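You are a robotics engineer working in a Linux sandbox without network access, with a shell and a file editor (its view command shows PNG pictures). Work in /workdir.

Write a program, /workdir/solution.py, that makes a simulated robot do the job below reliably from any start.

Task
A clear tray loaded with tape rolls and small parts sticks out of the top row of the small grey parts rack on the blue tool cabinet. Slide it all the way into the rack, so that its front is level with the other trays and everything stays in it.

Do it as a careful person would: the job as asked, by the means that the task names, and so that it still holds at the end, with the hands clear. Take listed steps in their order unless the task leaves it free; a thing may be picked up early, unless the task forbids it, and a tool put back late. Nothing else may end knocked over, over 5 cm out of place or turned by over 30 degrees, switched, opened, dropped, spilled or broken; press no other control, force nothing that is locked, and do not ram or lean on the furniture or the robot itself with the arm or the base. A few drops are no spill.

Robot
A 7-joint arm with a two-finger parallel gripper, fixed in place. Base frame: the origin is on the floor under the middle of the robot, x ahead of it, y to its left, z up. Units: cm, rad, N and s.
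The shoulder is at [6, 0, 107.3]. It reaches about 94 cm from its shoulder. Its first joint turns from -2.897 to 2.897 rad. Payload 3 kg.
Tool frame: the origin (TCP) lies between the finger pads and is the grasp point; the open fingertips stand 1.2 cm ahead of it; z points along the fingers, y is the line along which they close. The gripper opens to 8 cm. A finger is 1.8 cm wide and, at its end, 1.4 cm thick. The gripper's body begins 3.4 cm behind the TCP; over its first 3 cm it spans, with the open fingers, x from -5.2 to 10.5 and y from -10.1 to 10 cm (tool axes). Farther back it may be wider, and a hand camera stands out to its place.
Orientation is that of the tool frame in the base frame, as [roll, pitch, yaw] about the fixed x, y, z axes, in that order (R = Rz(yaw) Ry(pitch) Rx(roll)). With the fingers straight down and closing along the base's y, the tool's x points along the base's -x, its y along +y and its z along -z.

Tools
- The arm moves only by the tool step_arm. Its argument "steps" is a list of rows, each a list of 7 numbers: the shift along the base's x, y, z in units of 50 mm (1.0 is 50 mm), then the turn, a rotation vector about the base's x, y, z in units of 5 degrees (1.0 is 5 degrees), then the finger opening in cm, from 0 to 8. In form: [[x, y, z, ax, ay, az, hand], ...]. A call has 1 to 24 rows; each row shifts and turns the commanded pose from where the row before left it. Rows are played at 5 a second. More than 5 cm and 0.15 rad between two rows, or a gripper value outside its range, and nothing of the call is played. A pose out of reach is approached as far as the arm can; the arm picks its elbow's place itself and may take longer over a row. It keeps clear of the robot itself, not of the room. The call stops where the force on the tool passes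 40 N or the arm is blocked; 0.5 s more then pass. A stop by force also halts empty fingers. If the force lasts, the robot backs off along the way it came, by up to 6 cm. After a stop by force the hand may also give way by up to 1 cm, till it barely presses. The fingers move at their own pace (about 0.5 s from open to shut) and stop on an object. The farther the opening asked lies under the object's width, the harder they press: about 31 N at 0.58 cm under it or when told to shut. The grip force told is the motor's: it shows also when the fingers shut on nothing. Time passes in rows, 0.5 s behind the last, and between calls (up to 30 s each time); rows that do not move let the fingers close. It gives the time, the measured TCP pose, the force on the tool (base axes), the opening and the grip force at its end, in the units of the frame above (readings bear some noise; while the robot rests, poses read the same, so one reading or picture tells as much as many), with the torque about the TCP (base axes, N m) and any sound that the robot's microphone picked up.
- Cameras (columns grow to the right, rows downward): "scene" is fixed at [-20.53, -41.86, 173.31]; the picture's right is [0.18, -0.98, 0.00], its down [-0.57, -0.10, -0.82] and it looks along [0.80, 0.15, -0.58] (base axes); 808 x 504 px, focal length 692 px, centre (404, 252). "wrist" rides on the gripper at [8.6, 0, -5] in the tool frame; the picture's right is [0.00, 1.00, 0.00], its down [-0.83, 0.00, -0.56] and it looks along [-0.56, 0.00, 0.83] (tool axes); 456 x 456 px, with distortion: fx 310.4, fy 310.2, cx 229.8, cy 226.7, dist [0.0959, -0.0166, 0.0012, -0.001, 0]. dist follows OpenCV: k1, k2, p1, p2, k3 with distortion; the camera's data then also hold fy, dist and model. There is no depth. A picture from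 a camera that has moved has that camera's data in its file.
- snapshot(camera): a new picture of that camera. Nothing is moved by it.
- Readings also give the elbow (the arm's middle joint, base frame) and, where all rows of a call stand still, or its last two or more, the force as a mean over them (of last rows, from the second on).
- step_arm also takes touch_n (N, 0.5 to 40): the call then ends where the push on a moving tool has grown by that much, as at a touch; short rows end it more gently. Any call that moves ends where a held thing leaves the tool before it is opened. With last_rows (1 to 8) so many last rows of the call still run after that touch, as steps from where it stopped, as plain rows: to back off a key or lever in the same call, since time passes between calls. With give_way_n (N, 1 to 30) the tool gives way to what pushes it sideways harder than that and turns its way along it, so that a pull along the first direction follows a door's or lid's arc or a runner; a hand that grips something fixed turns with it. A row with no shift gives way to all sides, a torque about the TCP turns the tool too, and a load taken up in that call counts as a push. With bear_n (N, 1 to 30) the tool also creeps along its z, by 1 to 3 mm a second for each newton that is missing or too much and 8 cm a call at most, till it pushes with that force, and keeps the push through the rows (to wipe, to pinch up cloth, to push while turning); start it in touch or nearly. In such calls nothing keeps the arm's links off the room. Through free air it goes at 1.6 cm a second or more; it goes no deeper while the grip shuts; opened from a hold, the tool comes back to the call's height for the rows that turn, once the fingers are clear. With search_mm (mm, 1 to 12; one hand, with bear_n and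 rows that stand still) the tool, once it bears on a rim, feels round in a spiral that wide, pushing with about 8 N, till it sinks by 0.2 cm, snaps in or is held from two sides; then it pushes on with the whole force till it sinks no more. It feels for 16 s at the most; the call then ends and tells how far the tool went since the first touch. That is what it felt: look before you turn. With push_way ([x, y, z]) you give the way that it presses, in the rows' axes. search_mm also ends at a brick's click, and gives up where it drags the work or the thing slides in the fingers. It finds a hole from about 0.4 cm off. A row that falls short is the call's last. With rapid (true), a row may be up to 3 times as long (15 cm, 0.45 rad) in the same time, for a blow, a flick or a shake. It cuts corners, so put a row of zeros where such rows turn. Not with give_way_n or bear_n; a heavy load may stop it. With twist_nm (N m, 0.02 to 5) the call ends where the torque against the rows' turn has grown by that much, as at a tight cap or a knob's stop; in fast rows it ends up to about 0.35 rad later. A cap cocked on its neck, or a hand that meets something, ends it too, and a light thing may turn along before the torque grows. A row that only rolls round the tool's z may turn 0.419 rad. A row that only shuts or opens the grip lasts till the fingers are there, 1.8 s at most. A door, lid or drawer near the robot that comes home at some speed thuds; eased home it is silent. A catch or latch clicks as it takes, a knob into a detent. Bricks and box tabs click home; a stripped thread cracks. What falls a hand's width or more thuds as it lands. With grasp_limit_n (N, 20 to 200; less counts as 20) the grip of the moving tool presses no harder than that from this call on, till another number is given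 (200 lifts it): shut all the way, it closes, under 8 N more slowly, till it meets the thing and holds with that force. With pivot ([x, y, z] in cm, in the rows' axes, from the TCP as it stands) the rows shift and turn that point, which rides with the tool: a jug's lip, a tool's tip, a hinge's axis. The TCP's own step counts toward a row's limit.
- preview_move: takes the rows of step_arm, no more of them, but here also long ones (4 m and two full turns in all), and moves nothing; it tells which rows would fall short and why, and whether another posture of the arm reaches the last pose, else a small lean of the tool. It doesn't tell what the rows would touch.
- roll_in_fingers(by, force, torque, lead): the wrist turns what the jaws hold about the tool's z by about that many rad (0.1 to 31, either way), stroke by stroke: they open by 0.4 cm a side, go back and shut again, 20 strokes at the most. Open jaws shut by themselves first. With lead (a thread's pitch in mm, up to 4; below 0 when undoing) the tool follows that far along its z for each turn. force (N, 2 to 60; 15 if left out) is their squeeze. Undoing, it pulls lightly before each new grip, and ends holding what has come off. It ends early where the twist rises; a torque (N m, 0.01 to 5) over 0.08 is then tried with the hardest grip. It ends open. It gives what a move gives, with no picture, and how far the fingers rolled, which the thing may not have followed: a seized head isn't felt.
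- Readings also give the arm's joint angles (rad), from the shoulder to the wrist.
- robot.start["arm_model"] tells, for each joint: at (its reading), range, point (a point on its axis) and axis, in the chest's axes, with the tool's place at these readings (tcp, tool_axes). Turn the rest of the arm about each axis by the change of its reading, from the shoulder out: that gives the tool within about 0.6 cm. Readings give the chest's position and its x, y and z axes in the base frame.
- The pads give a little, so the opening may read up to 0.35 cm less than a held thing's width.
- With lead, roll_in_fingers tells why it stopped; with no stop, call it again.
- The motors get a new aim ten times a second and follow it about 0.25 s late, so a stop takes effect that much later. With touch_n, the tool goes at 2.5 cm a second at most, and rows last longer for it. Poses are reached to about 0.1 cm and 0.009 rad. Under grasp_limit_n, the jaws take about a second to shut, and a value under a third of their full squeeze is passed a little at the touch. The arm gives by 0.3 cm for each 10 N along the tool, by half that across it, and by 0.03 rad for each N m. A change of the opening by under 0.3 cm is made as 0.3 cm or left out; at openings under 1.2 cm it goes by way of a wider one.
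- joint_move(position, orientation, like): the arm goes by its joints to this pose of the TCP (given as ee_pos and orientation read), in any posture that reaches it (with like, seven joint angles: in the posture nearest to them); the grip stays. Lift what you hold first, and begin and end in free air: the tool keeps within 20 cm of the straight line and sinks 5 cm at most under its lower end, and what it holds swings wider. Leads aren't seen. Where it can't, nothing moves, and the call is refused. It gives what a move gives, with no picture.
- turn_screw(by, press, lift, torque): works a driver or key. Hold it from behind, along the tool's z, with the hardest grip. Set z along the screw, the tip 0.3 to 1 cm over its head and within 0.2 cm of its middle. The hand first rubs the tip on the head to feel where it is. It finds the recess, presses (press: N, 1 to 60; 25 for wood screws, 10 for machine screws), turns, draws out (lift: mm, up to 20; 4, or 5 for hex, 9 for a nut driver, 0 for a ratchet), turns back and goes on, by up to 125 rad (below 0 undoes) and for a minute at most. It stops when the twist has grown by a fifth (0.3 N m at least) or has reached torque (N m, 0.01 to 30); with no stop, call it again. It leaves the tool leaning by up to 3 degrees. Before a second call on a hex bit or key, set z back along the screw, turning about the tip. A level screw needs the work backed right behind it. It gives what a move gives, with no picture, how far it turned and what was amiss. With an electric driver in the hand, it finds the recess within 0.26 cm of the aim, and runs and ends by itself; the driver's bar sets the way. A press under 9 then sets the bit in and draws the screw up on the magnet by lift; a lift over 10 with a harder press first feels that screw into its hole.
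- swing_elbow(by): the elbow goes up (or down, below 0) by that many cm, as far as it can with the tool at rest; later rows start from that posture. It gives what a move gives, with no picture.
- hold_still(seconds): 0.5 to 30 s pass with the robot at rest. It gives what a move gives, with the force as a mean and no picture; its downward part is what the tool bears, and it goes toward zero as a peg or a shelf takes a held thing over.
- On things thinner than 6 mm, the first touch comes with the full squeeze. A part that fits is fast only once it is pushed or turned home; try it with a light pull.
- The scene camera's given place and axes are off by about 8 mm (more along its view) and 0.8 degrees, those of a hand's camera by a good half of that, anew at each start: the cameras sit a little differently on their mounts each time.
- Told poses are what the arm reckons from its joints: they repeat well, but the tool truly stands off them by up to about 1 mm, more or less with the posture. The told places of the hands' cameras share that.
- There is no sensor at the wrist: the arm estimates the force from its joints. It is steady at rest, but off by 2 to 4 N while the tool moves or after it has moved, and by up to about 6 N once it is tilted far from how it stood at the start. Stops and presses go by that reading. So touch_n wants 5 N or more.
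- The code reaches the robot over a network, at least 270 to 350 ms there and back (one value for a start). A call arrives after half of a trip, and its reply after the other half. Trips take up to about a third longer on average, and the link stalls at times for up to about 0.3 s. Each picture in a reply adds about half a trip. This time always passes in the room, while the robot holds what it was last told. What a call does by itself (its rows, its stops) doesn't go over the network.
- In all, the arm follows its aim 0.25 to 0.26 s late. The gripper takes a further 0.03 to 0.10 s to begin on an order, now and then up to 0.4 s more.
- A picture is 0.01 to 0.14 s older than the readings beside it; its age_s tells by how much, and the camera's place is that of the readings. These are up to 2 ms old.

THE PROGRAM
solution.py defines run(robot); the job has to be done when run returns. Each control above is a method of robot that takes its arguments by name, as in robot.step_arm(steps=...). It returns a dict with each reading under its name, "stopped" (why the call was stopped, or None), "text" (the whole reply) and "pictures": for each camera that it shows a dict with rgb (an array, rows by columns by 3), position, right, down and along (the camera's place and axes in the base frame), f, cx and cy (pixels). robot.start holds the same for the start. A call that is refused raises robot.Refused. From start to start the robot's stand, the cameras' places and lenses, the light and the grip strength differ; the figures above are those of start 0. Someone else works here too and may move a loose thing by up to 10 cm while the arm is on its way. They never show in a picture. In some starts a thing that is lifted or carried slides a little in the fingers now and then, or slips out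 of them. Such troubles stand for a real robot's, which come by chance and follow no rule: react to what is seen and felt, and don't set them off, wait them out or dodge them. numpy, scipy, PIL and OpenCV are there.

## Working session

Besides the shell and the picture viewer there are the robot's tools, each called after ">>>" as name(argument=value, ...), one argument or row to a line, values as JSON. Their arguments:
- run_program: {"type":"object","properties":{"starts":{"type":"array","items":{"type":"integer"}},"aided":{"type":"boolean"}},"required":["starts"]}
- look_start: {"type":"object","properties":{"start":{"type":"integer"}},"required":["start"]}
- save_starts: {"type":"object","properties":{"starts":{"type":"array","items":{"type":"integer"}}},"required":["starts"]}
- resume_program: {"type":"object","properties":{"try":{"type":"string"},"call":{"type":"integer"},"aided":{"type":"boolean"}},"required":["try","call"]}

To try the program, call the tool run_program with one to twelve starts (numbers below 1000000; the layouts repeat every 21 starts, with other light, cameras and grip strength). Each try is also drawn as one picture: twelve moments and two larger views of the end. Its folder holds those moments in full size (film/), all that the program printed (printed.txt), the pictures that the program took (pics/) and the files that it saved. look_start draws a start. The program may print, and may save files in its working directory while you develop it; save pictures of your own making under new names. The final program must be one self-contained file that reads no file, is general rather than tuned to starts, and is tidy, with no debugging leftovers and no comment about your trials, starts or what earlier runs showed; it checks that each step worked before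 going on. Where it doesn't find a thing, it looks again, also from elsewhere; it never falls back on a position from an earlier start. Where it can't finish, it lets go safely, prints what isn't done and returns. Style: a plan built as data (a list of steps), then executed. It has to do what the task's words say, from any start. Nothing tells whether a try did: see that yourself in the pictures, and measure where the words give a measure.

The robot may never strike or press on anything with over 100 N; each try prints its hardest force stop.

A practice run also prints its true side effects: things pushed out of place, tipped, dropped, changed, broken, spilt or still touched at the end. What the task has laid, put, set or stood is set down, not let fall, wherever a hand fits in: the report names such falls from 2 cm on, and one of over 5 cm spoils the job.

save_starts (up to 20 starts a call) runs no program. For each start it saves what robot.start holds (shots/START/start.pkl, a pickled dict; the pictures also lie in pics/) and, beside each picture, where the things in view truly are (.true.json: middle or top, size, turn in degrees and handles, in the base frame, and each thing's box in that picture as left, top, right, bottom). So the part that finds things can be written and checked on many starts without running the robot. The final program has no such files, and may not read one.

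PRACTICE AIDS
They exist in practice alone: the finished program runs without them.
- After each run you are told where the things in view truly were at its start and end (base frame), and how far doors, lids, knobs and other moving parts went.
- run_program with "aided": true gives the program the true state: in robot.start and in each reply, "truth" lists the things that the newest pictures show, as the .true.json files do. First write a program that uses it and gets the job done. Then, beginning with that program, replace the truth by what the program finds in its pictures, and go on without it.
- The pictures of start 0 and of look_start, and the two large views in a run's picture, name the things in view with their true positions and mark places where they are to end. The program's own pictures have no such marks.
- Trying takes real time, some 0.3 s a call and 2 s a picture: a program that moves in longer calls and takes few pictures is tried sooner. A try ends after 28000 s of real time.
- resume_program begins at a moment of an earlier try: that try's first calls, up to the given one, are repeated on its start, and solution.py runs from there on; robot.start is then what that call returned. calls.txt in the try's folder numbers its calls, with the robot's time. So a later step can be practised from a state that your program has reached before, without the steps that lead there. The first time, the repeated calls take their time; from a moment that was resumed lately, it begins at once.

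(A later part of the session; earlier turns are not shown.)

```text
creep [38.6, -48.43, 123.85] [-3.1, 0.9, -3.1] stopped in row 19: the force on the tool changed by as much as was asked; the commanded pose now lies on the row's line, as far along as the tool got ['heard: click'] ['heard']
back [35.14, -44.85, 123.84] [-2.1, -0.2, -3.3] None [] []
end_a [29.8, -38.23, 129.06] [-1.3, -0.3, -3.1] None [] []
end_b [35.43, -32.56, 129.06] [-1.9, -0.9, -2.5] None [] []

start 13: the program ran to its end; ended at 45 s after 22 calls; force stops 0; side effects: none; picture: runs/004_start13/film.png
truly, at the start (base frame, cm): top right parts cabinet drawer middle [11.9, 53.5, 119.2], slid to 12.0 (shut 0.0, open 12.5); top left parts cabinet drawer middle [-13.9, 65.5, 119.2], slid to 0.0 (shut 0.0, open 12.5); top middle parts cabinet drawer middle [-1.0, 65.5, 119.2], slid to 0.0 (shut 0.0, open 12.5); strap button middle [8.5, 54.3, 117.2], turned -5.0 degrees; control knob middle [8.4, 57.7, 117.2], turned 0.0 degrees; insulating tape middle [10.1, 49.7, 117.5], turned 0.0 degrees; strap button middle [11.9, 53.2, 117.2], turned 11.0 degrees; control knob middle [11.9, 57.7, 117.2], turned 0.0 degrees; middle left parts cabinet drawer middle [-13.9, 65.5, 109.5], slid to 0.0 (shut 0.0, open 12.5); middle middle parts cabinet drawer middle [-1.0, 65.5, 109.5], slid to 0.0 (shut 0.0, open 12.5); strap button middle [15.3, 53.5, 117.2], turned 1.0 degrees; insulating tape middle [15.1, 49.1, 117.6], turned 0.0 degrees; control knob middle [15.4, 57.7, 117.2], turned 0.0 degrees; middle right parts cabinet drawer middle [11.9, 65.5, 109.5], slid to 0.0 (shut 0.0, open 12.5); bottom left parts cabinet drawer middle [-13.9, 65.5, 99.8], slid to 0.0 (shut 0.0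, open 12.5); bottom middle parts cabinet drawer middle [-1.0, 65.5, 99.8], slid to 0.0 (shut 0.0, open 12.5)
truly, at the end (base frame, cm): top right parts cabinet drawer middle [11.9, 65.5, 119.2], slid to -0.0 (shut 0.0, open 12.5); insulating tape middle [10.1, 61.5, 117.5], turned 0.0 degrees; insulating tape middle [15.1, 61.0, 117.6], turned 0.0 degrees; top middle parts cabinet drawer middle [-1.0, 65.5, 119.2], slid to 0.0 (shut 0.0, open 12.5); strap button middle [8.5, 66.2, 117.2], turned -5.0 degrees; string nut middle [-10.5, 63.4, 116.8], turned -2.0 degrees; string nut middle [-13.9, 63.2, 116.8], turned 10.0 degrees; control knob middle [8.4, 69.5, 117.2], turned 0.0 degrees; top left parts cabinet drawer middle [-13.9, 65.5, 119.2], slid to 0.0 (shut 0.0, open 12.5); middle middle parts cabinet drawer middle [-1.0, 65.5, 109.5], slid to 0.0 (shut 0.0, open 12.5); control knob middle [11.9, 69.5, 117.2], turned 0.0 degrees; middle right parts cabinet drawer middle [11.9, 65.5, 109.5], slid to 0.0 (shut 0.0, open 12.5); control knob middle [15.4, 69.5, 117.2], turned 0.0 degrees; bridge saddle middle [15.3, 63.7, 107.1], turned 0.0 degrees; bridge saddle middle [11.9, 66.6, 107.1], turned -11.0 degrees; polishing cloth middle [9.2, 43.3, 96.1], its own corners [[-0.6, 32.8, 96.2], [19.1, 33.2, 96.1], [18.7, 53.1, 96.1], [-1.0, 52.6, 96.2]], 100% lying open
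truly, parts that move: top right parts cabinet drawer slides from 0 (shut) to 125 (open) mm: 120 at the start, -0 to 120 on the way, -0 at the end; top left parts cabinet drawer slides from 0 (shut) to 125 (open) mm: 0 at the start, 0 to 0 on the way, 0 at the end; top middle parts cabinet drawer slides from 0 (shut) to 125 (open) mm: 0 at the start, 0 to 0 on the way, 0 at the end; middle left parts cabinet drawer slides from 0 (shut) to 125 (open) mm: 0 at the start, 0 to 0 on the way, 0 at the end; middle middle parts cabinet drawer slides from 0 (shut) to 125 (open) mm: 0 at the start, 0 to 0 on the way, 0 at the end; middle right parts cabinet drawer slides from 0 (shut) to 125 (open) mm: 0 at the start, 0 to 0 on the way, 0 at the end; bottom left parts cabinet drawer slides from 0 (shut) to 125 (open) mm: 0 at the start, 0 to 0 on the way, 0 at the end; bottom middle parts cabinet drawer slides from 0 (shut) to 125 (open) mm: 0 at the start, 0 to 0 on the way, 0 at the end
far_a [-8.32, 53.18, 135.33] [-1.0, -1.0, 1.2] None [] []
far_b [-2.53, 44.9, 135.43] [-1.3, 0.2, -0.7] None [] []
near_b [2.87, 37.14, 129.09] [-1.5, 0.4, -0.9] None [] []
near_a [10.89, 37.03, 129.0] [-2.0, 1.3, -0.4] None [] []
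pre [11.99, 42.18, 123.83] [-0.6, 1.9, -2.1] None [] []
push [11.93, 54.25, 123.88] [-1.4, 2.1, 0.5] None [] []
back [11.89, 49.24, 123.84] [-1.3, 1.9, -0.6] None [] []
mid_a [10.96, 43.1, 129.11] [-0.9, -0.2, 0.0] None [] []
mid_b [2.85, 43.02, 129.16] [-1.1, -0.4, -0.2] None [] []
pre [11.93, 53.21, 123.76] [-1.6, 2.1, -0.9] None [] []
creep [11.91, 56.59, 123.77] [-1.6, 1.4, -0.2] stopped in row 19: the force on the tool changed by as much as was asked; the commanded pose now lies on the row's line, as far along as the tool got ['heard: click'] ['heard']
back [11.94, 51.65, 123.75] [-2.1, 1.5, -1.4] None [] []
end_a [10.87, 43.04, 129.19] [-1.3, 1.5, -0.6] None [] []
end_b [2.84, 43.18, 129.06] [-1.4, 0.5, -1.2] None [] []

start 16: the program ran to its end; ended at 44 s after 22 calls; force stops 0; side effects: none; picture: runs/004_start16/film.png
truly, at the start (base frame, cm): top right parts cabinet drawer middle [32.9, -49.8, 119.2], slid to 12.0 (shut 0.0, open 12.5); string nut middle [58.1, -38.4, 116.8], turned -125.0 degrees; top left parts cabinet drawer middle [59.7, -40.0, 119.2], slid to 0.0 (shut 0.0, open 12.5); string nut middle [55.8, -40.9, 116.8], turned -137.0 degrees; string nut middle [63.5, -39.0, 116.8], turned -134.0 degrees; top middle parts cabinet drawer middle [50.6, -49.1, 119.2], slid to 0.0 (shut 0.0, open 12.5); insulating tape middle [31.5, -45.8, 117.5], turned -135.0 degrees; strap button middle [35.9, -48.0, 117.2], turned -140.0 degrees; control knob middle [38.3, -50.3, 117.2], turned -135.0 degrees; strap button middle [32.7, -49.6, 117.2], turned -124.0 degrees; middle left parts cabinet drawer middle [59.7, -40.0, 109.5], slid to 0.0 (shut 0.0, open 12.5); insulating tape middle [27.6, -49.0, 117.6], turned -135.0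 degrees; control knob middle [35.9, -52.7, 117.2], turned -135.0 degrees; strap button middle [30.5, -52.2, 117.2], turned -134.0 degrees; string pack middle [39.4, -22.1, 98.0], turned -126.0 degrees; middle middle parts cabinet drawer middle [50.6, -49.1, 109.5], slid to 0.0 (shut 0.0, open 12.5)
truly, at the end (base frame, cm): top right parts cabinet drawer middle [41.4, -58.3, 119.2], slid to -0.0 (shut 0.0, open 12.5); insulating tape middle [40.0, -54.2, 117.5], turned -135.0 degrees; insulating tape middle [36.0, -57.4, 117.6], turned -135.0 degrees; top middle parts cabinet drawer middle [50.6, -49.1, 119.2], slid to 0.0 (shut 0.0, open 12.5); strap button middle [44.4, -56.4, 117.2], turned -140.0 degrees; string nut middle [55.8, -40.9, 116.8], turned -137.0 degrees; string nut middle [58.1, -38.4, 116.8], turned -125.0 degrees; control knob middle [46.8, -58.7, 117.2], turned -135.0 degrees; top left parts cabinet drawer middle [59.7, -40.0, 119.2], slid to 0.0 (shut 0.0, open 12.5); middle middle parts cabinet drawer middle [50.6, -49.1, 109.5], slid to 0.0 (shut 0.0, open 12.5); control knob middle [44.3, -61.1, 117.2], turned -135.0 degrees; middle right parts cabinet drawer middle [41.4, -58.3, 109.5], slid to 0.0 (shut 0.0, open 12.5); control knob middle [41.8, -63.6, 117.2], turned -135.0 degrees; bridge saddle middle [37.8, -59.4, 107.1], turned -135.0 degrees; bridge saddle middle [42.2, -59.0, 107.1], turned -146.0 degrees; polishing cloth middle [27.6, -40.6, 96.1], its own corners [[27.2, -26.3, 96.2], [13.6, -40.5, 96.1], [27.9, -54.3, 96.1], [41.5, -40.0, 96.2]], 100% lying open
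truly, parts that move: top right parts cabinet drawer slides from 0 (shut) to 125 (open) mm: 120 at the start, -0 to 120 on the way, -0 at the end; top left parts cabinet drawer slides from 0 (shut) to 125 (open) mm: 0 at the start, 0 to 0 on the way, 0 at the end; top middle parts cabinet drawer slides from 0 (shut) to 125 (open) mm: 0 at the start, 0 to 0 on the way, 0 at the end; middle left parts cabinet drawer slides from 0 (shut) to 125 (open) mm: 0 at the start, 0 to 0 on the way, 0 at the end; middle middle parts cabinet drawer slides from 0 (shut) to 125 (open) mm: 0 at the start, 0 to 0 on the way, 0 at the end; middle right parts cabinet drawer slides from 0 (shut) to 125 (open) mm: 0 at the start, 0 to 0 on the way, 0 at the end; bottom right parts cabinet drawer slides from 0 (shut) to 125 (open) mm: 0 at the start, 0 to 0 on the way, 0 at the end
far_a [17.04, -31.1, 134.54] [3.1, 0.9, 1.6] None [] []
far_b [24.42, -27.91, 134.52] [0.3, -0.4, 0.8] None [] []
near_b [27.66, -31.8, 129.16] [0.7, 0.7, 1.5] None [] []
near_a [22.11, -37.45, 129.1] [1.6, 0.5, -0.4] None [] []
pre [24.97, -41.74, 123.78] [1.1, 1.5, 1.2] None [] []
push [33.41, -50.24, 123.82] [-0.5, 1.4, 1.7] None [] []
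back [29.88, -46.65, 123.77] [1.9, 0.5, 0.9] None [] []
mid_a [26.2, -41.7, 129.11] [2.9, -0.3, -0.1] None [] []
mid_b [32.03, -36.04, 129.13] [0.0, -0.7, 0.1] None [] []
pre [32.72, -49.58, 123.8] [1.9, 3.4, 0.6] None [] []
creep [35.13, -52.0, 123.87] [0.9, 0.8, 0.7] stopped in row 20: the force on the tool changed by as much as was asked; the commanded pose now lies on the row's line, as far along as the tool got ['heard: click'] ['heard']
back [31.66, -48.5, 123.77] [0.6, -0.4, 0.6] None [] []
end_a [26.28, -41.65, 129.15] [1.8, -0.7, -1.2] None [] []
end_b [31.99, -36.06, 129.16] [-0.2, 0.1, 0.1] None [] []

start 17: the program ran to its end; ended at 46 s after 22 calls; force stops 0; side effects: none; picture: runs/004_start17/film.png
truly, at the start (base frame, cm): top right parts cabinet drawer middle [32.9, -49.8, 119.2], slid to 12.0 (shut 0.0, open 12.5); insulating tape middle [27.6, -49.0, 117.6], turned -135.0 degrees
truly, at the end (base frame, cm): top right parts cabinet drawer middle [41.4, -58.3, 119.2], slid to -0.0 (shut 0.0, open 12.5); insulating tape middle [39.8, -54.0, 117.5], turned -135.0 degrees; insulating tape middle [35.8, -57.2, 117.6], turned -135.0 degrees; top middle parts cabinet drawer middle [50.6, -49.1, 119.2], slid to 0.0 (shut 0.0, open 12.5); strap button middle [44.2, -56.3, 117.2], turned -140.0 degrees; string nut middle [55.8, -40.9, 116.8], turned -137.0 degrees; string nut middle [58.1, -38.4, 116.8], turned -125.0 degrees; control knob middle [46.6, -58.5, 117.2], turned -135.0 degrees; top left parts cabinet drawer middle [59.7, -40.0, 119.2], slid to 0.0 (shut 0.0, open 12.5); middle middle parts cabinet drawer middle [50.6, -49.1, 109.5], slid to 0.0 (shut 0.0, open 12.5); control knob middle [44.1, -61.0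, 117.2], turned -135.0 degrees; middle right parts cabinet drawer middle [41.4, -58.3, 109.5], slid to 0.0 (shut 0.0, open 12.5); control knob middle [41.6, -63.4, 117.2], turned -135.0 degrees; bridge saddle middle [37.7, -59.4, 107.1], turned -135.0 degrees; bridge saddle middle [42.2, -59.1, 107.1], turned -146.0 degrees; bridge saddle middle [45.6, -57.7, 107.1], turned -137.0 degrees
truly, parts that move: top right parts cabinet drawer slides from 0 (shut) to 125 (open) mm: 120 at the start, -0 to 120 on the way, -0 at the end; top middle parts cabinet drawer slides from 0 (shut) to 125 (open) mm: 0 at the start, 0 to 0 on the way, 0 at the end; top left parts cabinet drawer slides from 0 (shut) to 125 (open) mm: 0 at the start, 0 to 0 on the way, 0 at the end; middle right parts cabinet drawer slides from 0 (shut) to 125 (open) mm: 0 at the start, 0 to 0 on the way, 0 at the end; middle middle parts cabinet drawer slides from 0 (shut) to 125 (open) mm: 0 at the start, 0 to 0 on the way, 0 at the end; bottom right parts cabinet drawer slides from 0 (shut) to 125 (open) mm: 0 at the start, 0 to 0 on the way, 0 at the end
far_a [20.69, -29.42, 136.09] [-1.1, -0.8, 1.2] None [] []
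far_b [27.71, -25.45, 136.0] [-2.1, -1.1, 1.2] None [] []
near_b [27.66, -31.85, 129.17] [-2.0, -0.3, 0.1] None [] []
near_a [22.13, -37.45, 129.14] [-0.8, -0.8, -0.3] None [] []
pre [24.98, -41.78, 123.78] [-2.8, -1.4, -1.2] None [] []
push [34.35, -51.13, 123.79] [-2.8, -0.3, -0.6] None [] []
back [30.78, -47.67, 123.77] [-2.8, -2.8, -1.5] None [] []
mid_a [26.34, -41.63, 129.08] [-1.3, -1.4, 0.7] None [] []
mid_b [31.92, -36.09, 129.07] [-1.8, 0.4, -0.2] None [] []
pre [32.81, -49.51, 123.91] [-2.4, -0.9, -0.5] None [] []
creep [35.17, -51.91, 123.99] [-4.9, 1.2, -0.9] stopped in row 20: the force on the tool changed by as much as was asked; the commanded pose now lies on the row's line, as far along as the tool got ['heard: click'] ['heard']
back [31.67, -48.4, 123.87] [-2.4, -1.8, 1.1] None [] []
end_a [26.31, -41.63, 129.11] [-2.6, -1.2, 1.1] None [] []
end_b [31.96, -36.17, 129.12] [-1.9, -1.7, -0.5] None [] []

start 20: the program ran to its end; ended at 45 s after 22 calls; force stops 0; side effects: none; picture: runs/004_start20/film.png
truly, at the start (base frame, cm): top right parts cabinet drawer middle [49.8, 47.1, 119.2], slid to 12.0 (shut 0.0, open 12.5); insulating tape middle [45.8, 45.7, 117.5], turned -45.0 degrees; insulating tape middle [49.0, 41.7, 117.6], turned -45.0 degrees; strap button middle [49.6, 46.9, 117.2], turned -34.0 degrees; strap button middle [48.0, 50.0, 117.2], turned -50.0 degrees; strap button middle [52.2, 44.6, 117.2], turned -44.0 degrees; control knob middle [50.3, 52.5, 117.2], turned -45.0 degrees; control knob middle [52.7, 50.0, 117.2], turned -45.0 degrees; control knob middle [55.2, 47.5, 117.2], turned -45.0 degrees; top middle parts cabinet drawer middle [49.1, 64.7, 119.2], slid to 0.0 (shut 0.0, open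 12.5); top left parts cabinet drawer middle [40.0, 73.8, 119.2], slid to 0.0 (shut 0.0, open 12.5)
truly, at the end (base frame, cm): top right parts cabinet drawer middle [58.3, 55.6, 119.2], slid to -0.0 (shut 0.0, open 12.5); insulating tape middle [54.1, 54.0, 117.5], turned -45.0 degrees; insulating tape middle [57.3, 50.1, 117.6], turned -45.0 degrees; top middle parts cabinet drawer middle [49.1, 64.7, 119.2], slid to 0.0 (shut 0.0, open 12.5); strap button middle [56.4, 58.5, 117.2], turned -50.0 degrees; string nut middle [40.9, 70.0, 116.8], turned -47.0 degrees; string nut middle [38.4, 72.2, 116.8], turned -35.0 degrees; control knob middle [58.6, 60.9, 117.2], turned -45.0 degrees; top left parts cabinet drawer middle [40.0, 73.8, 119.2], slid to 0.0 (shut 0.0, open 12.5); middle middle parts cabinet drawer middle [49.1, 64.7, 109.5], slid to 0.0 (shut 0.0, open 12.5); control knob middle [61.1, 58.4, 117.2], turned -45.0 degrees; middle right parts cabinet drawer middle [58.3, 55.6, 109.5], slid to 0.0 (shut 0.0, open 12.5); control knob middle [63.6, 55.9, 117.2], turned -45.0 degrees; bridge saddle middle [59.4, 51.9, 107.1], turned -45.0 degrees; bridge saddle middle [59.1, 56.3, 107.1], turned -56.0 degrees; polishing cloth middle [40.6, 41.8, 96.1], its own corners [[26.3, 41.3, 96.2], [40.5, 27.7, 96.1], [54.3, 42.0, 96.1], [40.0, 55.6, 96.2]], 100% lying open
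truly, parts that move: top right parts cabinet drawer slides from 0 (shut) to 125 (open) mm: 120 at the start, -0 to 120 on the way, -0 at the end; top middle parts cabinet drawer slides from 0 (shut) to 125 (open) mm: 0 at the start, 0 to 0 on the way, 0 at the end; top left parts cabinet drawer slides from 0 (shut) to 125 (open) mm: 0 at the start, 0 to 0 on the way, 0 at the end; middle middle parts cabinet drawer slides from 0 (shut) to 125 (open) mm: 0 at the start, 0 to 0 on the way, 0 at the end; middle right parts cabinet drawer slides from 0 (shut) to 125 (open) mm: 0 at the start, 0 to 0 on the way, 0 at the end; bottom right parts cabinet drawer slides from 0 (shut) to 125 (open) mm: 0 at the start, 0 to 0 on the way, 0 at the end
far_a [31.15, 21.26, 135.12] [0.3, 2.4, 1.3] None [] []
far_b [25.57, 27.1, 135.2] [2.8, 1.3, -0.5] None [] []
near_b [31.76, 41.84, 129.06] [1.4, 3.2, 0.3] None [] []
near_a [37.48, 36.2, 129.1] [2.1, 2.7, -0.4] None [] []
pre [41.78, 39.09, 123.83] [1.7, 2.5, 1.1] None [] []
push [51.18, 48.44, 123.88] [2.3, 2.7, 0.2] None [] []
back [47.65, 44.91, 123.87] [2.7, 1.7, 0.7] None [] []
mid_a [41.66, 40.42, 129.1] [2.5, 2.8, -0.2] None [] []
mid_b [36.04, 46.07, 129.08] [2.9, 1.7, 1.2] None [] []
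pre [49.65, 46.83, 123.8] [3.0, 3.1, 1.0] None [] []
creep [52.02, 49.25, 123.79] [1.9, 2.3, 0.8] stopped in row 20: the force on the tool changed by as much as was asked; the commanded pose now lies on the row's line, as far along as the tool got ['heard: click'] ['heard']
back [48.49, 45.77, 123.77] [2.5, 3.7, 1.3] None [] []
end_a [41.7, 40.39, 129.16] [2.4, 2.8, 1.2] None [] []
end_b [36.07, 46.04, 129.14] [1.6, 2.9, 0.4] None [] []
```

```bash
cd /workdir; python3 - <<'E'
import pickle, numpy as np, cv2
for s in (7,13):
    L=pickle.load(open(f'runs/004_start{s}/log.pkl','rb'))
    for n,r in L[:6]:
        if not n.startswith('pic'): print(s,n,r['text'].replace('\n','; '),'\n')
print(L[-1][1].keys(), L[-1][1]['text']); print([ (n,r.get('heard')) for n,r in L if 'heard' in r])
rows=[]
for s in (0,2,5,10,12,16,17,20):
    L=dict(pickle.load(open(f'runs/004_start{s}/log.pkl','rb')))
    rows.append(np.hstack([L['pic_'+n]['pictures']['wrist']['rgb'][::-1,::-1,::-1] for n in ('far_a','far_b','near_a','end_b')]))
cv2.imwrite('dev/a.png',np.vstack(rows[:4]));cv2.imwrite('dev/b.png',np.vstack(rows[4:]))
E
```

```text
7 start time: 0.0; ee_pos: [-10.33, 54.12, 136.69]; orientation: [-3.141, 0.0, -3.141]; ft_force: [0.0, 0.0, 0.0]; wrist_torque: [0.0, 0.0, 0.0]; finger_gap: 8.0; grasp_force: 0.1; joint angles: [1.248, 0.265, 0.819, 1.021, -0.206, 1.93, 1.976]; elbow: [4.61, 14.89, 136.31]; chest position: [0.02, 0.0, 107.3]; chest axes: [[1.0, 0.0, 0.0], [0.0, 1.0, 0.0], [0.0, 0.0, 1.0]] 

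7 far_a time: 1.4; ee_pos: [-8.84, 52.76, 136.78]; orientation: [3.126, 0.021, -3.054]; ft_force: [-1.2, 0.3, -1.6]; wrist_torque: [-0.05, -0.17, -0.09]; finger_gap: 8.0; grasp_force: 0.0; joint angles: [1.157, 0.155, 0.815, 1.145, -0.145, 1.878, 1.834]; elbow: [4.7, 11.99, 137.61]; out of reach, approached as far as the arm can: row 3 (row 3: the arm would meet the robot's body; short by 1.0 cm and 0.052 rad); joints allow a turn about the tool's z of: [0.175, -5.76]; chest position: [0.02, -0.01, 107.3]; chest axes: [[1.0, 0.0, 0.0], [0.0, 1.0, 0.0], [0.0, 0.0, 1.0]] 

7 far_b time: 6.1; ee_pos: [-3.29, 45.16, 137.45]; orientation: [3.06, 0.175, -2.555]; ft_force: [1.7, 0.4, -2.1]; wrist_torque: [-0.04, 0.17, -0.07]; finger_gap: 8.0; grasp_force: 0.0; joint angles: [0.182, 0.667, 2.278, 1.574, -0.738, 1.925, 1.676]; elbow: [20.02, 8.9, 135.4]; out of reach, approached as far as the arm can: row 10 (row 10: the arm would meet the robot's body; short by 1.3 cm and 0.07 rad); joints allow a turn about the tool's z of: [0.0, -5.585]; chest position: [0.02, 0.0, 107.3]; chest axes: [[1.0, 0.0, 0.0], [0.0, 1.0, 0.0], [0.0, 0.0, 1.0]] 

7 near_b time: 12.2; ee_pos: [2.91, 37.1, 129.1]; orientation: [-3.134, 0.627, -1.572]; ft_force: [1.6, 2.7, -1.1]; mean force: [1.4, 2.13, -1.81]; wrist_torque: [-0.46, 0.1, -0.08]; finger_gap: 8.0; grasp_force: 0.1; joint angles: [0.185, 1.527, 2.628, 2.377, -1.297, 1.932, 1.016]; elbow: [36.0, 9.69, 115.8]; joints allow a turn about the tool's z of: [1.047, -4.712]; chest position: [0.02, 0.0, 107.3]; chest axes: [[1.0, 0.0, 0.0], [0.0, 1.0, 0.0], [0.0, 0.0, 1.0]] 

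13 start time: 0.0; ee_pos: [-9.43, 54.16, 135.29]; orientation: [-3.142, 0.0, -3.141]; ft_force: [0.0, 0.0, 0.0]; wrist_torque: [0.0, 0.0, 0.0]; finger_gap: 8.0; grasp_force: 0.0; joint angles: [1.239, 0.197, 0.74, 1.129, -0.138, 1.862, 1.93]; elbow: [4.7, 13.3, 137.1]; chest position: [0.02, 0.0, 107.31]; chest axes: [[1.0, 0.0, 0.0], [0.0, 1.0, 0.0], [0.0, 0.0, 1.0]] 

13 far_a time: 1.1; ee_pos: [-8.32, 53.18, 135.33]; orientation: [3.131, 0.016, -3.084]; ft_force: [-1.0, -1.0, 1.2]; wrist_torque: [-0.07, -0.18, -0.07]; finger_gap: 8.0; grasp_force: 0.1; joint angles: [1.192, 0.124, 0.731, 1.211, -0.105, 1.831, 1.833]; elbow: [4.61, 11.28, 137.92]; out of reach, approached as far as the arm can: row 2 (row 2: the arm would meet the robot's body; short by 0.4 cm and 0.017 rad); joints allow a turn about the tool's z of: [0.175, -5.934]; chest position: [0.04, -0.01, 107.31]; chest axes: [[1.0, 0.0, -0.0002], [0.0, 1.0, 0.0002], [0.0002, -0.0002, 1.0]] 

13 far_b time: 5.6; ee_pos: [-2.53, 44.9, 135.43]; orientation: [3.065, 0.183, -2.525]; ft_force: [-1.3, 0.2, -0.7]; wrist_torque: [-0.02, -0.27, -0.08]; finger_gap: 8.0; grasp_force: 0.0; joint angles: [0.065, 0.668, 2.311, 1.676, -0.705, 1.852, 1.628]; elbow: [20.8, 7.0, 135.6]; out of reach, approached as far as the arm can: row 10 (row 10: the arm would meet the robot's body; short by 0.6 cm and 0.035 rad); joints allow a turn about the tool's z of: [0.0, -5.585]; chest position: [0.03, -0.01, 107.31]; chest axes: [[1.0, 0.0, -0.0001], [0.0, 1.0, 0.0], [0.0001, 0.0, 1.0]] 

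13 near_b time: 11.5; ee_pos: [2.87, 37.14, 129.09]; orientation: [3.135, 0.63, -1.578]; ft_force: [-1.5, 0.4, -0.9]; mean force: [-1.52, 0.32, -0.94]; wrist_torque: [-0.13, -0.23, -0.19]; finger_gap: 8.0; grasp_force: 0.1; joint angles: [0.07, 1.471, 2.608, 2.388, -1.237, 1.813, 0.99]; elbow: [36.41, 6.39, 117.51]; joints allow a turn about the tool's z of: [1.571, -4.712]; chest position: [0.02, 0.0, 107.31]; chest axes: [[1.0, 0.0, 0.0], [0.0, 1.0, 0.0], [0.0, 0.0, 1.0]] 

dict_keys(['stopped', 'text', 'taken', 'truth', 'pictures']) taken
[('creep', 'click')]
```

View /workdir/dev/a.png

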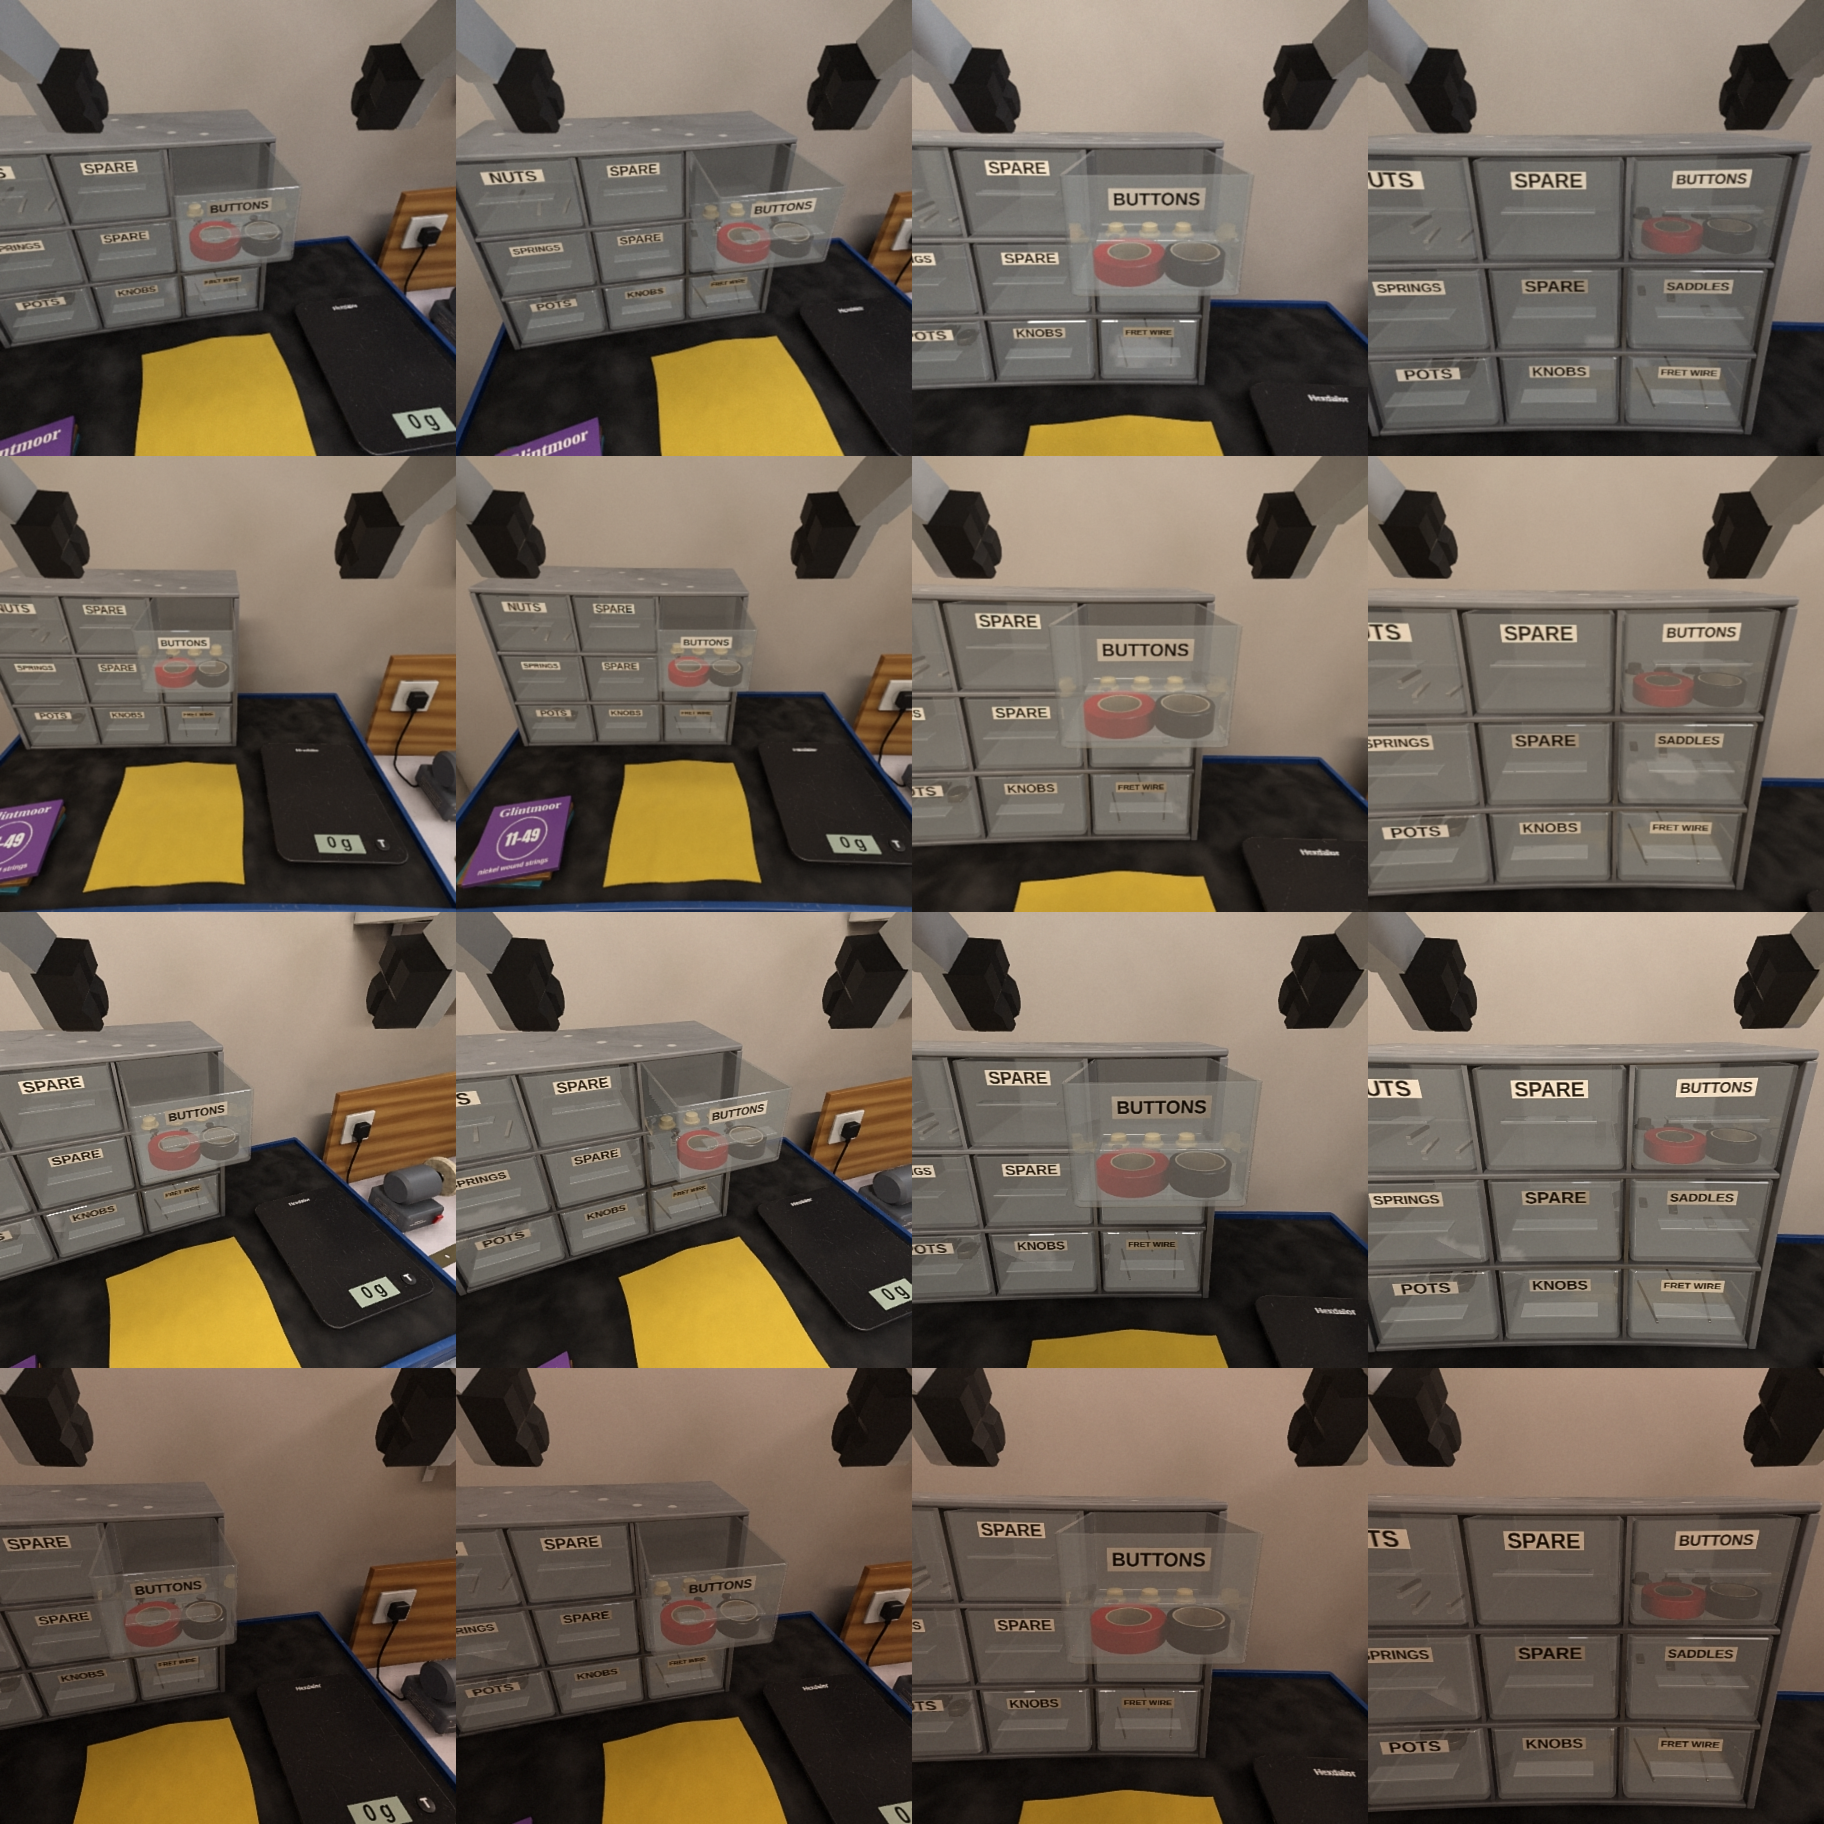

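View /workdir/runs/004_start7/film.png

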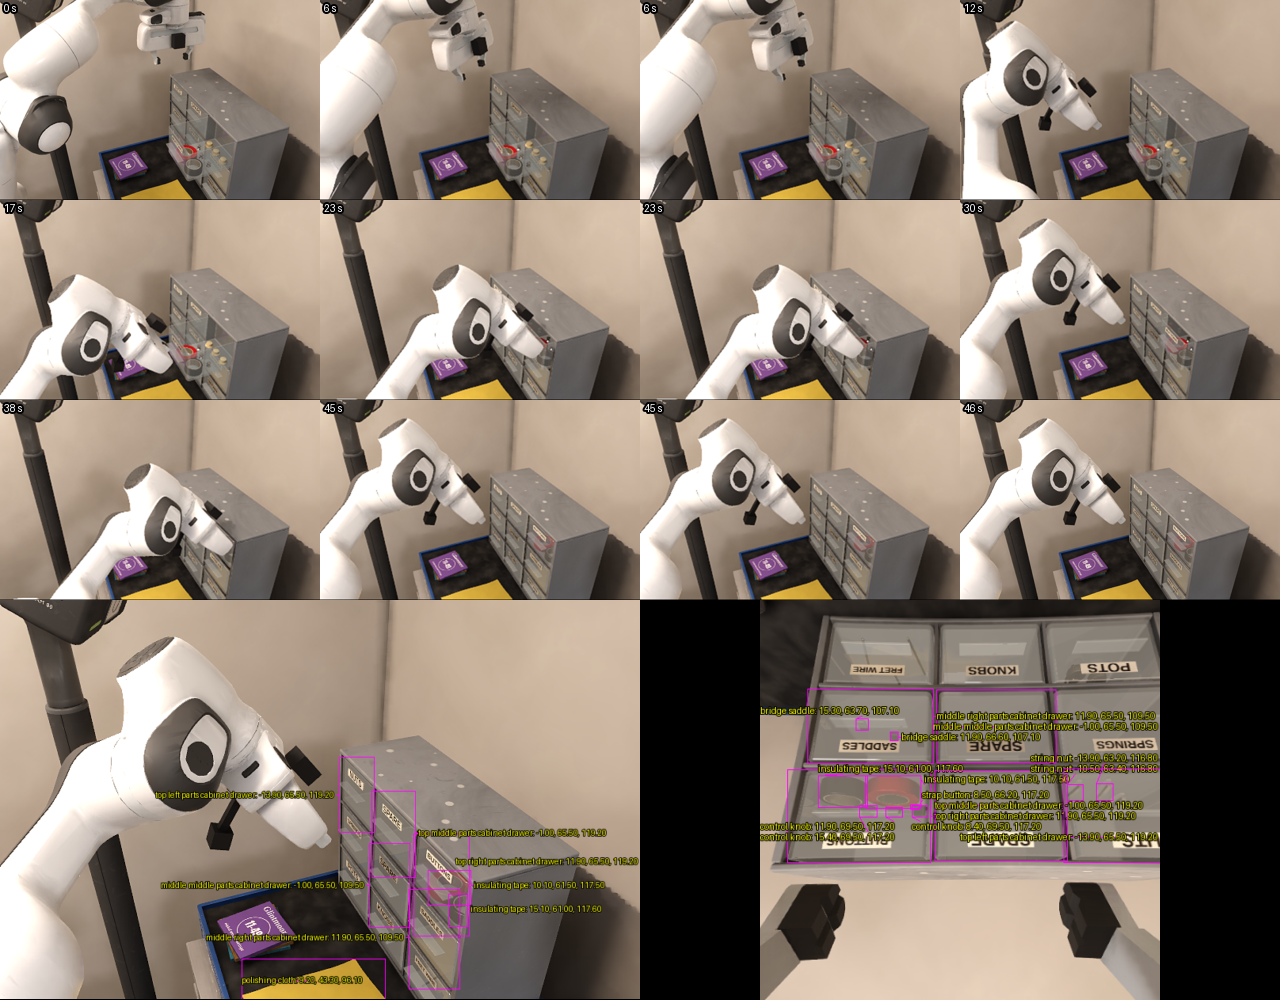

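```bash
cd /workdir; python3 - <<'E'
import pickle, numpy as np
for s in (0,2,5,7,10,12,13,16,17,20):
    L=pickle.load(open(f'runs/004_start{s}/log.pkl','rb'))
    print(s)
    for n,r in L:
        if n in('start','far_a','near_b','near_a','creep','end_b'): print('  ',n,r['joint angles'],r['elbow'],r['time'],[k for k in r if 'reach' in k])
for s in range(20):
    d=pickle.load(open(f'shots/{s}/start.pkl','rb')); print(s,d['ee_pos'],d['joint angles'],d['elbow'])
E
```

```text
0
   start [-0.227, -0.578, -0.127, 1.829, -0.073, 1.885, -0.356] [-4.3, 1.31, 138.18] 0.0 []
   far_a [-0.6, -0.906, -0.209, 2.199, -0.246, 1.424, 0.178] [-11.39, 9.78, 133.2] 4.7 []
   near_b [-0.295, -0.993, -0.356, 2.48, -0.48, 1.019, 0.323] [-16.09, 3.69, 131.0] 10.3 []
   near_a [-0.33, -1.019, -0.494, 2.442, -0.522, 1.03, 0.171] [-17.09, 3.8, 130.1] 12.9 []
   creep [0.005, -0.475, -0.92, 2.231, -0.485, 0.456, 0.129] [-4.0, -6.61, 137.7] 36.4 []
   end_b [-0.222, -0.806, -0.443, 2.365, -0.503, 0.93, 0.321] [-11.99, 0.4, 134.49] 43.5 []
2
   start [1.199, -0.36, 0.188, 1.623, 0.07, 1.871, 1.396] [3.31, -2.72, 139.69] 0.0 []
   far_a [1.288, -0.909, -0.264, 2.131, -0.326, 1.485, 0.258] [2.49, -19.8, 133.01] 4.1 []
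   near_b [1.321, -0.55, -0.208, 2.251, -0.394, 0.853, 0.494] [5.3, -9.69, 138.49] 10.4 []
   near_a [1.278, -0.621, -0.319, 2.293, -0.386, 0.843, 0.342] [5.0, -12.21, 137.61] 13.0 []
   creep [1.346, -0.014, -0.525, 1.962, -0.077, 0.412, 0.093] [11.49, 5.61, 139.0] 36.8 []
   end_b [1.321, -0.37, -0.253, 2.105, -0.349, 0.803, 0.442] [6.99, -4.4, 139.69] 44.0 []
5
   start [-1.328, -0.278, -0.075, 1.424, -0.023, 1.993, -1.408] [5.21, 0.6, 139.91] 0.0 []
   far_a [-1.56, -0.89, 0.162, 2.196, 0.246, 1.424, -0.278] [7.09, 19.51, 133.49] 5.3 []
   near_b [-1.351, -0.906, 0.213, 2.463, 0.457, 1.018, -0.515] [3.31, 19.8, 133.09] 11.3 []
   near_a [-1.382, -0.787, 0.079, 2.405, 0.433, 0.998, -0.663] [3.5, 16.4, 135.39] 14.1 []
   creep [-1.281, -0.244, 0.197, 2.183, 0.543, 0.489, -0.679] [7.58, 0.2, 139.89] 38.0 []
   end_b [-1.33, -0.717, 0.255, 2.358, 0.442, 0.906, -0.473] [4.5, 14.79, 136.41] 45.1 []
7
   start [1.248, 0.265, 0.819, 1.021, -0.206, 1.93, 1.976] [4.61, 14.89, 136.31] 0.0 []
   far_a [1.157, 0.155, 0.815, 1.145, -0.145, 1.878, 1.834] [4.7, 11.99, 137.61] 1.4 ['out of reach, approached as far as the arm can']
   near_b [0.185, 1.527, 2.628, 2.377, -1.297, 1.932, 1.016] [36.0, 9.69, 115.8] 12.2 []
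   near_a [-0.155, 1.532, 2.588, 2.388, -1.196, 1.74, 0.77] [37.61, -0.5, 115.51] 14.8 []
   creep [-0.112, 1.222, 2.096, 2.189, -1.471, 1.138, 0.721] [34.89, 4.0, 122.0] 38.2 []
   end_b [-0.22, 1.157, 2.47, 2.306, -1.094, 1.407, 0.826] [32.8, -0.71, 125.91] 45.1 []
10
   start [0.625, -0.326, 0.08, 1.4, 0.028, 2.068, 0.714] [3.71, -0.78, 139.91] 0.0 []
   far_a [1.08, -0.873, 0.108, 2.185, 0.171, 1.417, -0.206] [-3.71, -16.29, 133.9] 5.5 []
   near_b [1.937, -0.946, -0.164, 2.499, -0.326, 0.979, 0.33] [14.68, -19.01, 132.41] 12.0 []
   near_a [1.906, -0.99, -0.321, 2.492, -0.365, 0.993, 0.166] [15.7, -19.99, 131.2] 15.0 []
   creep [2.07, -0.394, -0.576, 2.293, -0.307, 0.414, 0.106] [12.69, -2.89, 139.1] 38.6 []
   end_b [1.965, -0.754, -0.223, 2.389, -0.33, 0.892, 0.307] [13.7, -13.8, 135.81] 45.7 []
12
   start [-1.557, -0.182, -0.045, 1.566, -0.003, 1.758, -1.6] [5.71, -2.4, 139.88] 0.0 []
   far_a [-1.628, -0.881, 0.257, 2.075, 0.375, 1.539, -0.396] [9.2, 19.11, 133.59] 4.7 []
   near_b [-1.508, -1.012, 0.386, 2.461, 0.644, 1.101, -0.545] [7.69, 22.92, 130.49] 10.3 []
   near_a [-1.553, -0.895, 0.278, 2.433, 0.593, 1.072, -0.684] [7.9, 19.69, 133.2] 12.8 []
   creep [-1.611, -0.335, 0.581, 2.217, 0.7, 0.506, -0.689] [10.69, 3.7, 139.41] 35.8 []
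   end_b [-1.543, -0.833, 0.48, 2.356, 0.642, 0.993, -0.51] [9.29, 18.49, 134.0] 42.6 []
13
   start [1.239, 0.197, 0.74, 1.129, -0.138, 1.862, 1.93] [4.7, 13.3, 137.1] 0.0 []
   far_a [1.192, 0.124, 0.731, 1.211, -0.105, 1.831, 1.833] [4.61, 11.28, 137.92] 1.1 ['out of reach, approached as far as the arm can']
   near_b [0.07, 1.471, 2.608, 2.388, -1.237, 1.813, 0.99] [36.41, 6.39, 117.51] 11.5 []
   near_a [-0.236, 1.484, 2.576, 2.398, -1.148, 1.667, 0.747] [37.12, -2.9, 117.0] 14.3 []
   creep [-0.127, 1.19, 2.091, 2.187, -1.45, 1.114, 0.717] [34.49, 3.6, 122.79] 37.6 []
   end_b [-0.243, 1.14, 2.473, 2.313, -1.084, 1.384, 0.824] [32.51, -1.3, 126.42] 44.5 []
16
   start [-0.38, -0.223, -0.082, 1.445, -0.019, 1.92, -0.466] [6.68, -1.0, 139.92] 0.0 []
   far_a [-1.164, -0.888, -0.042, 2.244, -0.019, 1.363, -0.03] [-1.89, 17.61, 133.61] 5.8 []
   near_b [-1.084, -0.883, 0.038, 2.477, 0.234, 0.951, -0.344] [-2.7, 17.1, 133.7] 11.7 []
   near_a [-1.098, -0.792, -0.112, 2.417, 0.192, 0.944, -0.48] [-2.39, 14.49, 135.28] 14.1 []
   creep [-0.908, -0.244, -0.154, 2.196, 0.367, 0.456, -0.557] [5.21, -1.01, 139.9] 36.8 []
   end_b [-1.026, -0.689, 0.037, 2.368, 0.19, 0.855, -0.288] [-0.9, 11.9, 136.9] 43.4 []
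17
   start [-1.82, -0.26, -0.066, 1.513, -0.017, 1.888, -1.892] [5.51, 0.3, 140.01] 0.0 []
   far_a [-1.916, -0.979, 0.34, 2.159, 0.518, 1.557, -0.534] [16.01, 19.59, 131.41] 4.9 []
   near_b [-1.792, -1.021, 0.438, 2.423, 0.796, 1.218, -0.775] [14.5, 21.71, 130.2] 10.8 []
   near_a [-1.854, -0.862, 0.37, 2.37, 0.756, 1.178, -0.904] [14.2, 17.4, 133.7] 13.7 []
   creep [-1.965, -0.349, 0.801, 2.145, 0.871, 0.627, -0.888] [13.6, 2.69, 139.01] 37.6 []
   end_b [-1.834, -0.86, 0.559, 2.311, 0.817, 1.121, -0.737] [15.3, 17.6, 133.21] 44.6 []
20
   start [0.958, -0.227, 0.049, 1.433, 0.012, 1.936, 1.009] [6.2, 1.0, 139.89] 0.0 []
   far_a [1.061, -0.904, -0.183, 2.218, -0.211, 1.405, 0.145] [-2.39, -18.0, 133.2] 4.2 []
   near_b [1.068, -0.536, -0.007, 2.257, -0.229, 0.827, 0.386] [1.7, -7.9, 138.71] 10.7 []
   near_a [1.045, -0.59, -0.141, 2.3, -0.204, 0.805, 0.216] [1.6, -9.9, 138.1] 13.6 []
   creep [1.035, -0.012, -0.215, 1.965, -0.065, 0.408, 0.084] [11.41, 5.69, 139.01] 37.4 []
   end_b [1.018, -0.36, 0.003, 2.112, -0.194, 0.78, 0.333] [4.18, -2.9, 139.8] 44.6 []
0 [35.54, -14.16, 137.26] [-0.227, -0.578, -0.127, 1.829, -0.073, 1.885, -0.356] [-4.3, 1.31, 138.18]
1 [1.02, 48.5, 138.81] [1.569, -0.065, 0.098, 1.309, 0.007, 1.895, 1.667] [5.18, 6.2, 139.38]
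2 [10.15, 39.79, 138.28] [1.199, -0.36, 0.188, 1.623, 0.07, 1.871, 1.396] [3.31, -2.72, 139.69]
3 [32.28, -21.68, 134.55] [-0.445, -0.581, -0.148, 1.908, -0.084, 1.81, -0.59] [-3.99, 3.39, 138.2]
4 [-1.99, 50.89, 132.12] [1.407, -0.08, 0.3, 1.511, 0.024, 1.707, 1.709] [4.49, 5.59, 139.4]
5 [11.56, -39.39, 142.49] [-1.328, -0.278, -0.075, 1.424, -0.023, 1.993, -1.408] [5.21, 0.6, 139.91]
6 [31.24, -26.39, 139.59] [-0.398, -0.45, -0.26, 1.649, -0.12, 1.927, -0.675] [-0.89, 0.62, 139.21]
7 [-10.33, 54.12, 136.69] [1.248, 0.265, 0.819, 1.021, -0.206, 1.93, 1.976] [4.61, 14.89, 136.31]
8 [-2.25, -41.01, 141.6] [-1.676, -0.234, -0.072, 1.41, -0.017, 1.965, -1.754] [5.31, -0.61, 139.91]
9 [4.25, -33.33, 143.36] [-1.379, -0.449, -0.143, 1.543, -0.07, 2.04, -1.539] [3.59, 6.0, 139.3]
10 [32.79, 24.62, 144.67] [0.625, -0.326, 0.08, 1.4, 0.028, 2.068, 0.714] [3.71, -0.78, 139.91]
11 [25.01, -32.49, 140.21] [-0.899, -0.387, -0.096, 1.595, -0.038, 1.932, -1.002] [2.7, 2.89, 139.7]
12 [4.3, -47.36, 134.4] [-1.557, -0.182, -0.045, 1.566, -0.003, 1.758, -1.6] [5.71, -2.4, 139.88]
13 [-9.43, 54.16, 135.29] [1.239, 0.197, 0.74, 1.129, -0.138, 1.862, 1.93] [4.7, 13.3, 137.1]
14 [30.77, -21.22, 143.16] [-0.384, -0.478, -0.187, 1.567, -0.096, 2.042, -0.593] [-1.4, 1.3, 139.09]
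15 [29.6, 32.44, 136.87] [0.831, -0.37, 0.08, 1.679, 0.03, 1.831, 0.911] [3.0, -2.3, 139.7]
16 [44.17, -20.06, 140.1] [-0.38, -0.223, -0.082, 1.445, -0.019, 1.92, -0.466] [6.68, -1.0, 139.92]
17 [-8.11, -40.19, 139.04] [-1.82, -0.26, -0.066, 1.513, -0.017, 1.888, -1.892] [5.51, 0.3, 140.01]
18 [16.02, -37.82, 143.74] [-1.26, -0.265, -0.038, 1.374, -0.01, 2.035, -1.3] [5.6, 0.21, 140.0]
19 [33.77, -26.45, 140.85] [-0.237, -0.386, -0.351, 1.546, -0.14, 1.957, -0.616] [0.69, -1.6, 139.5]
```

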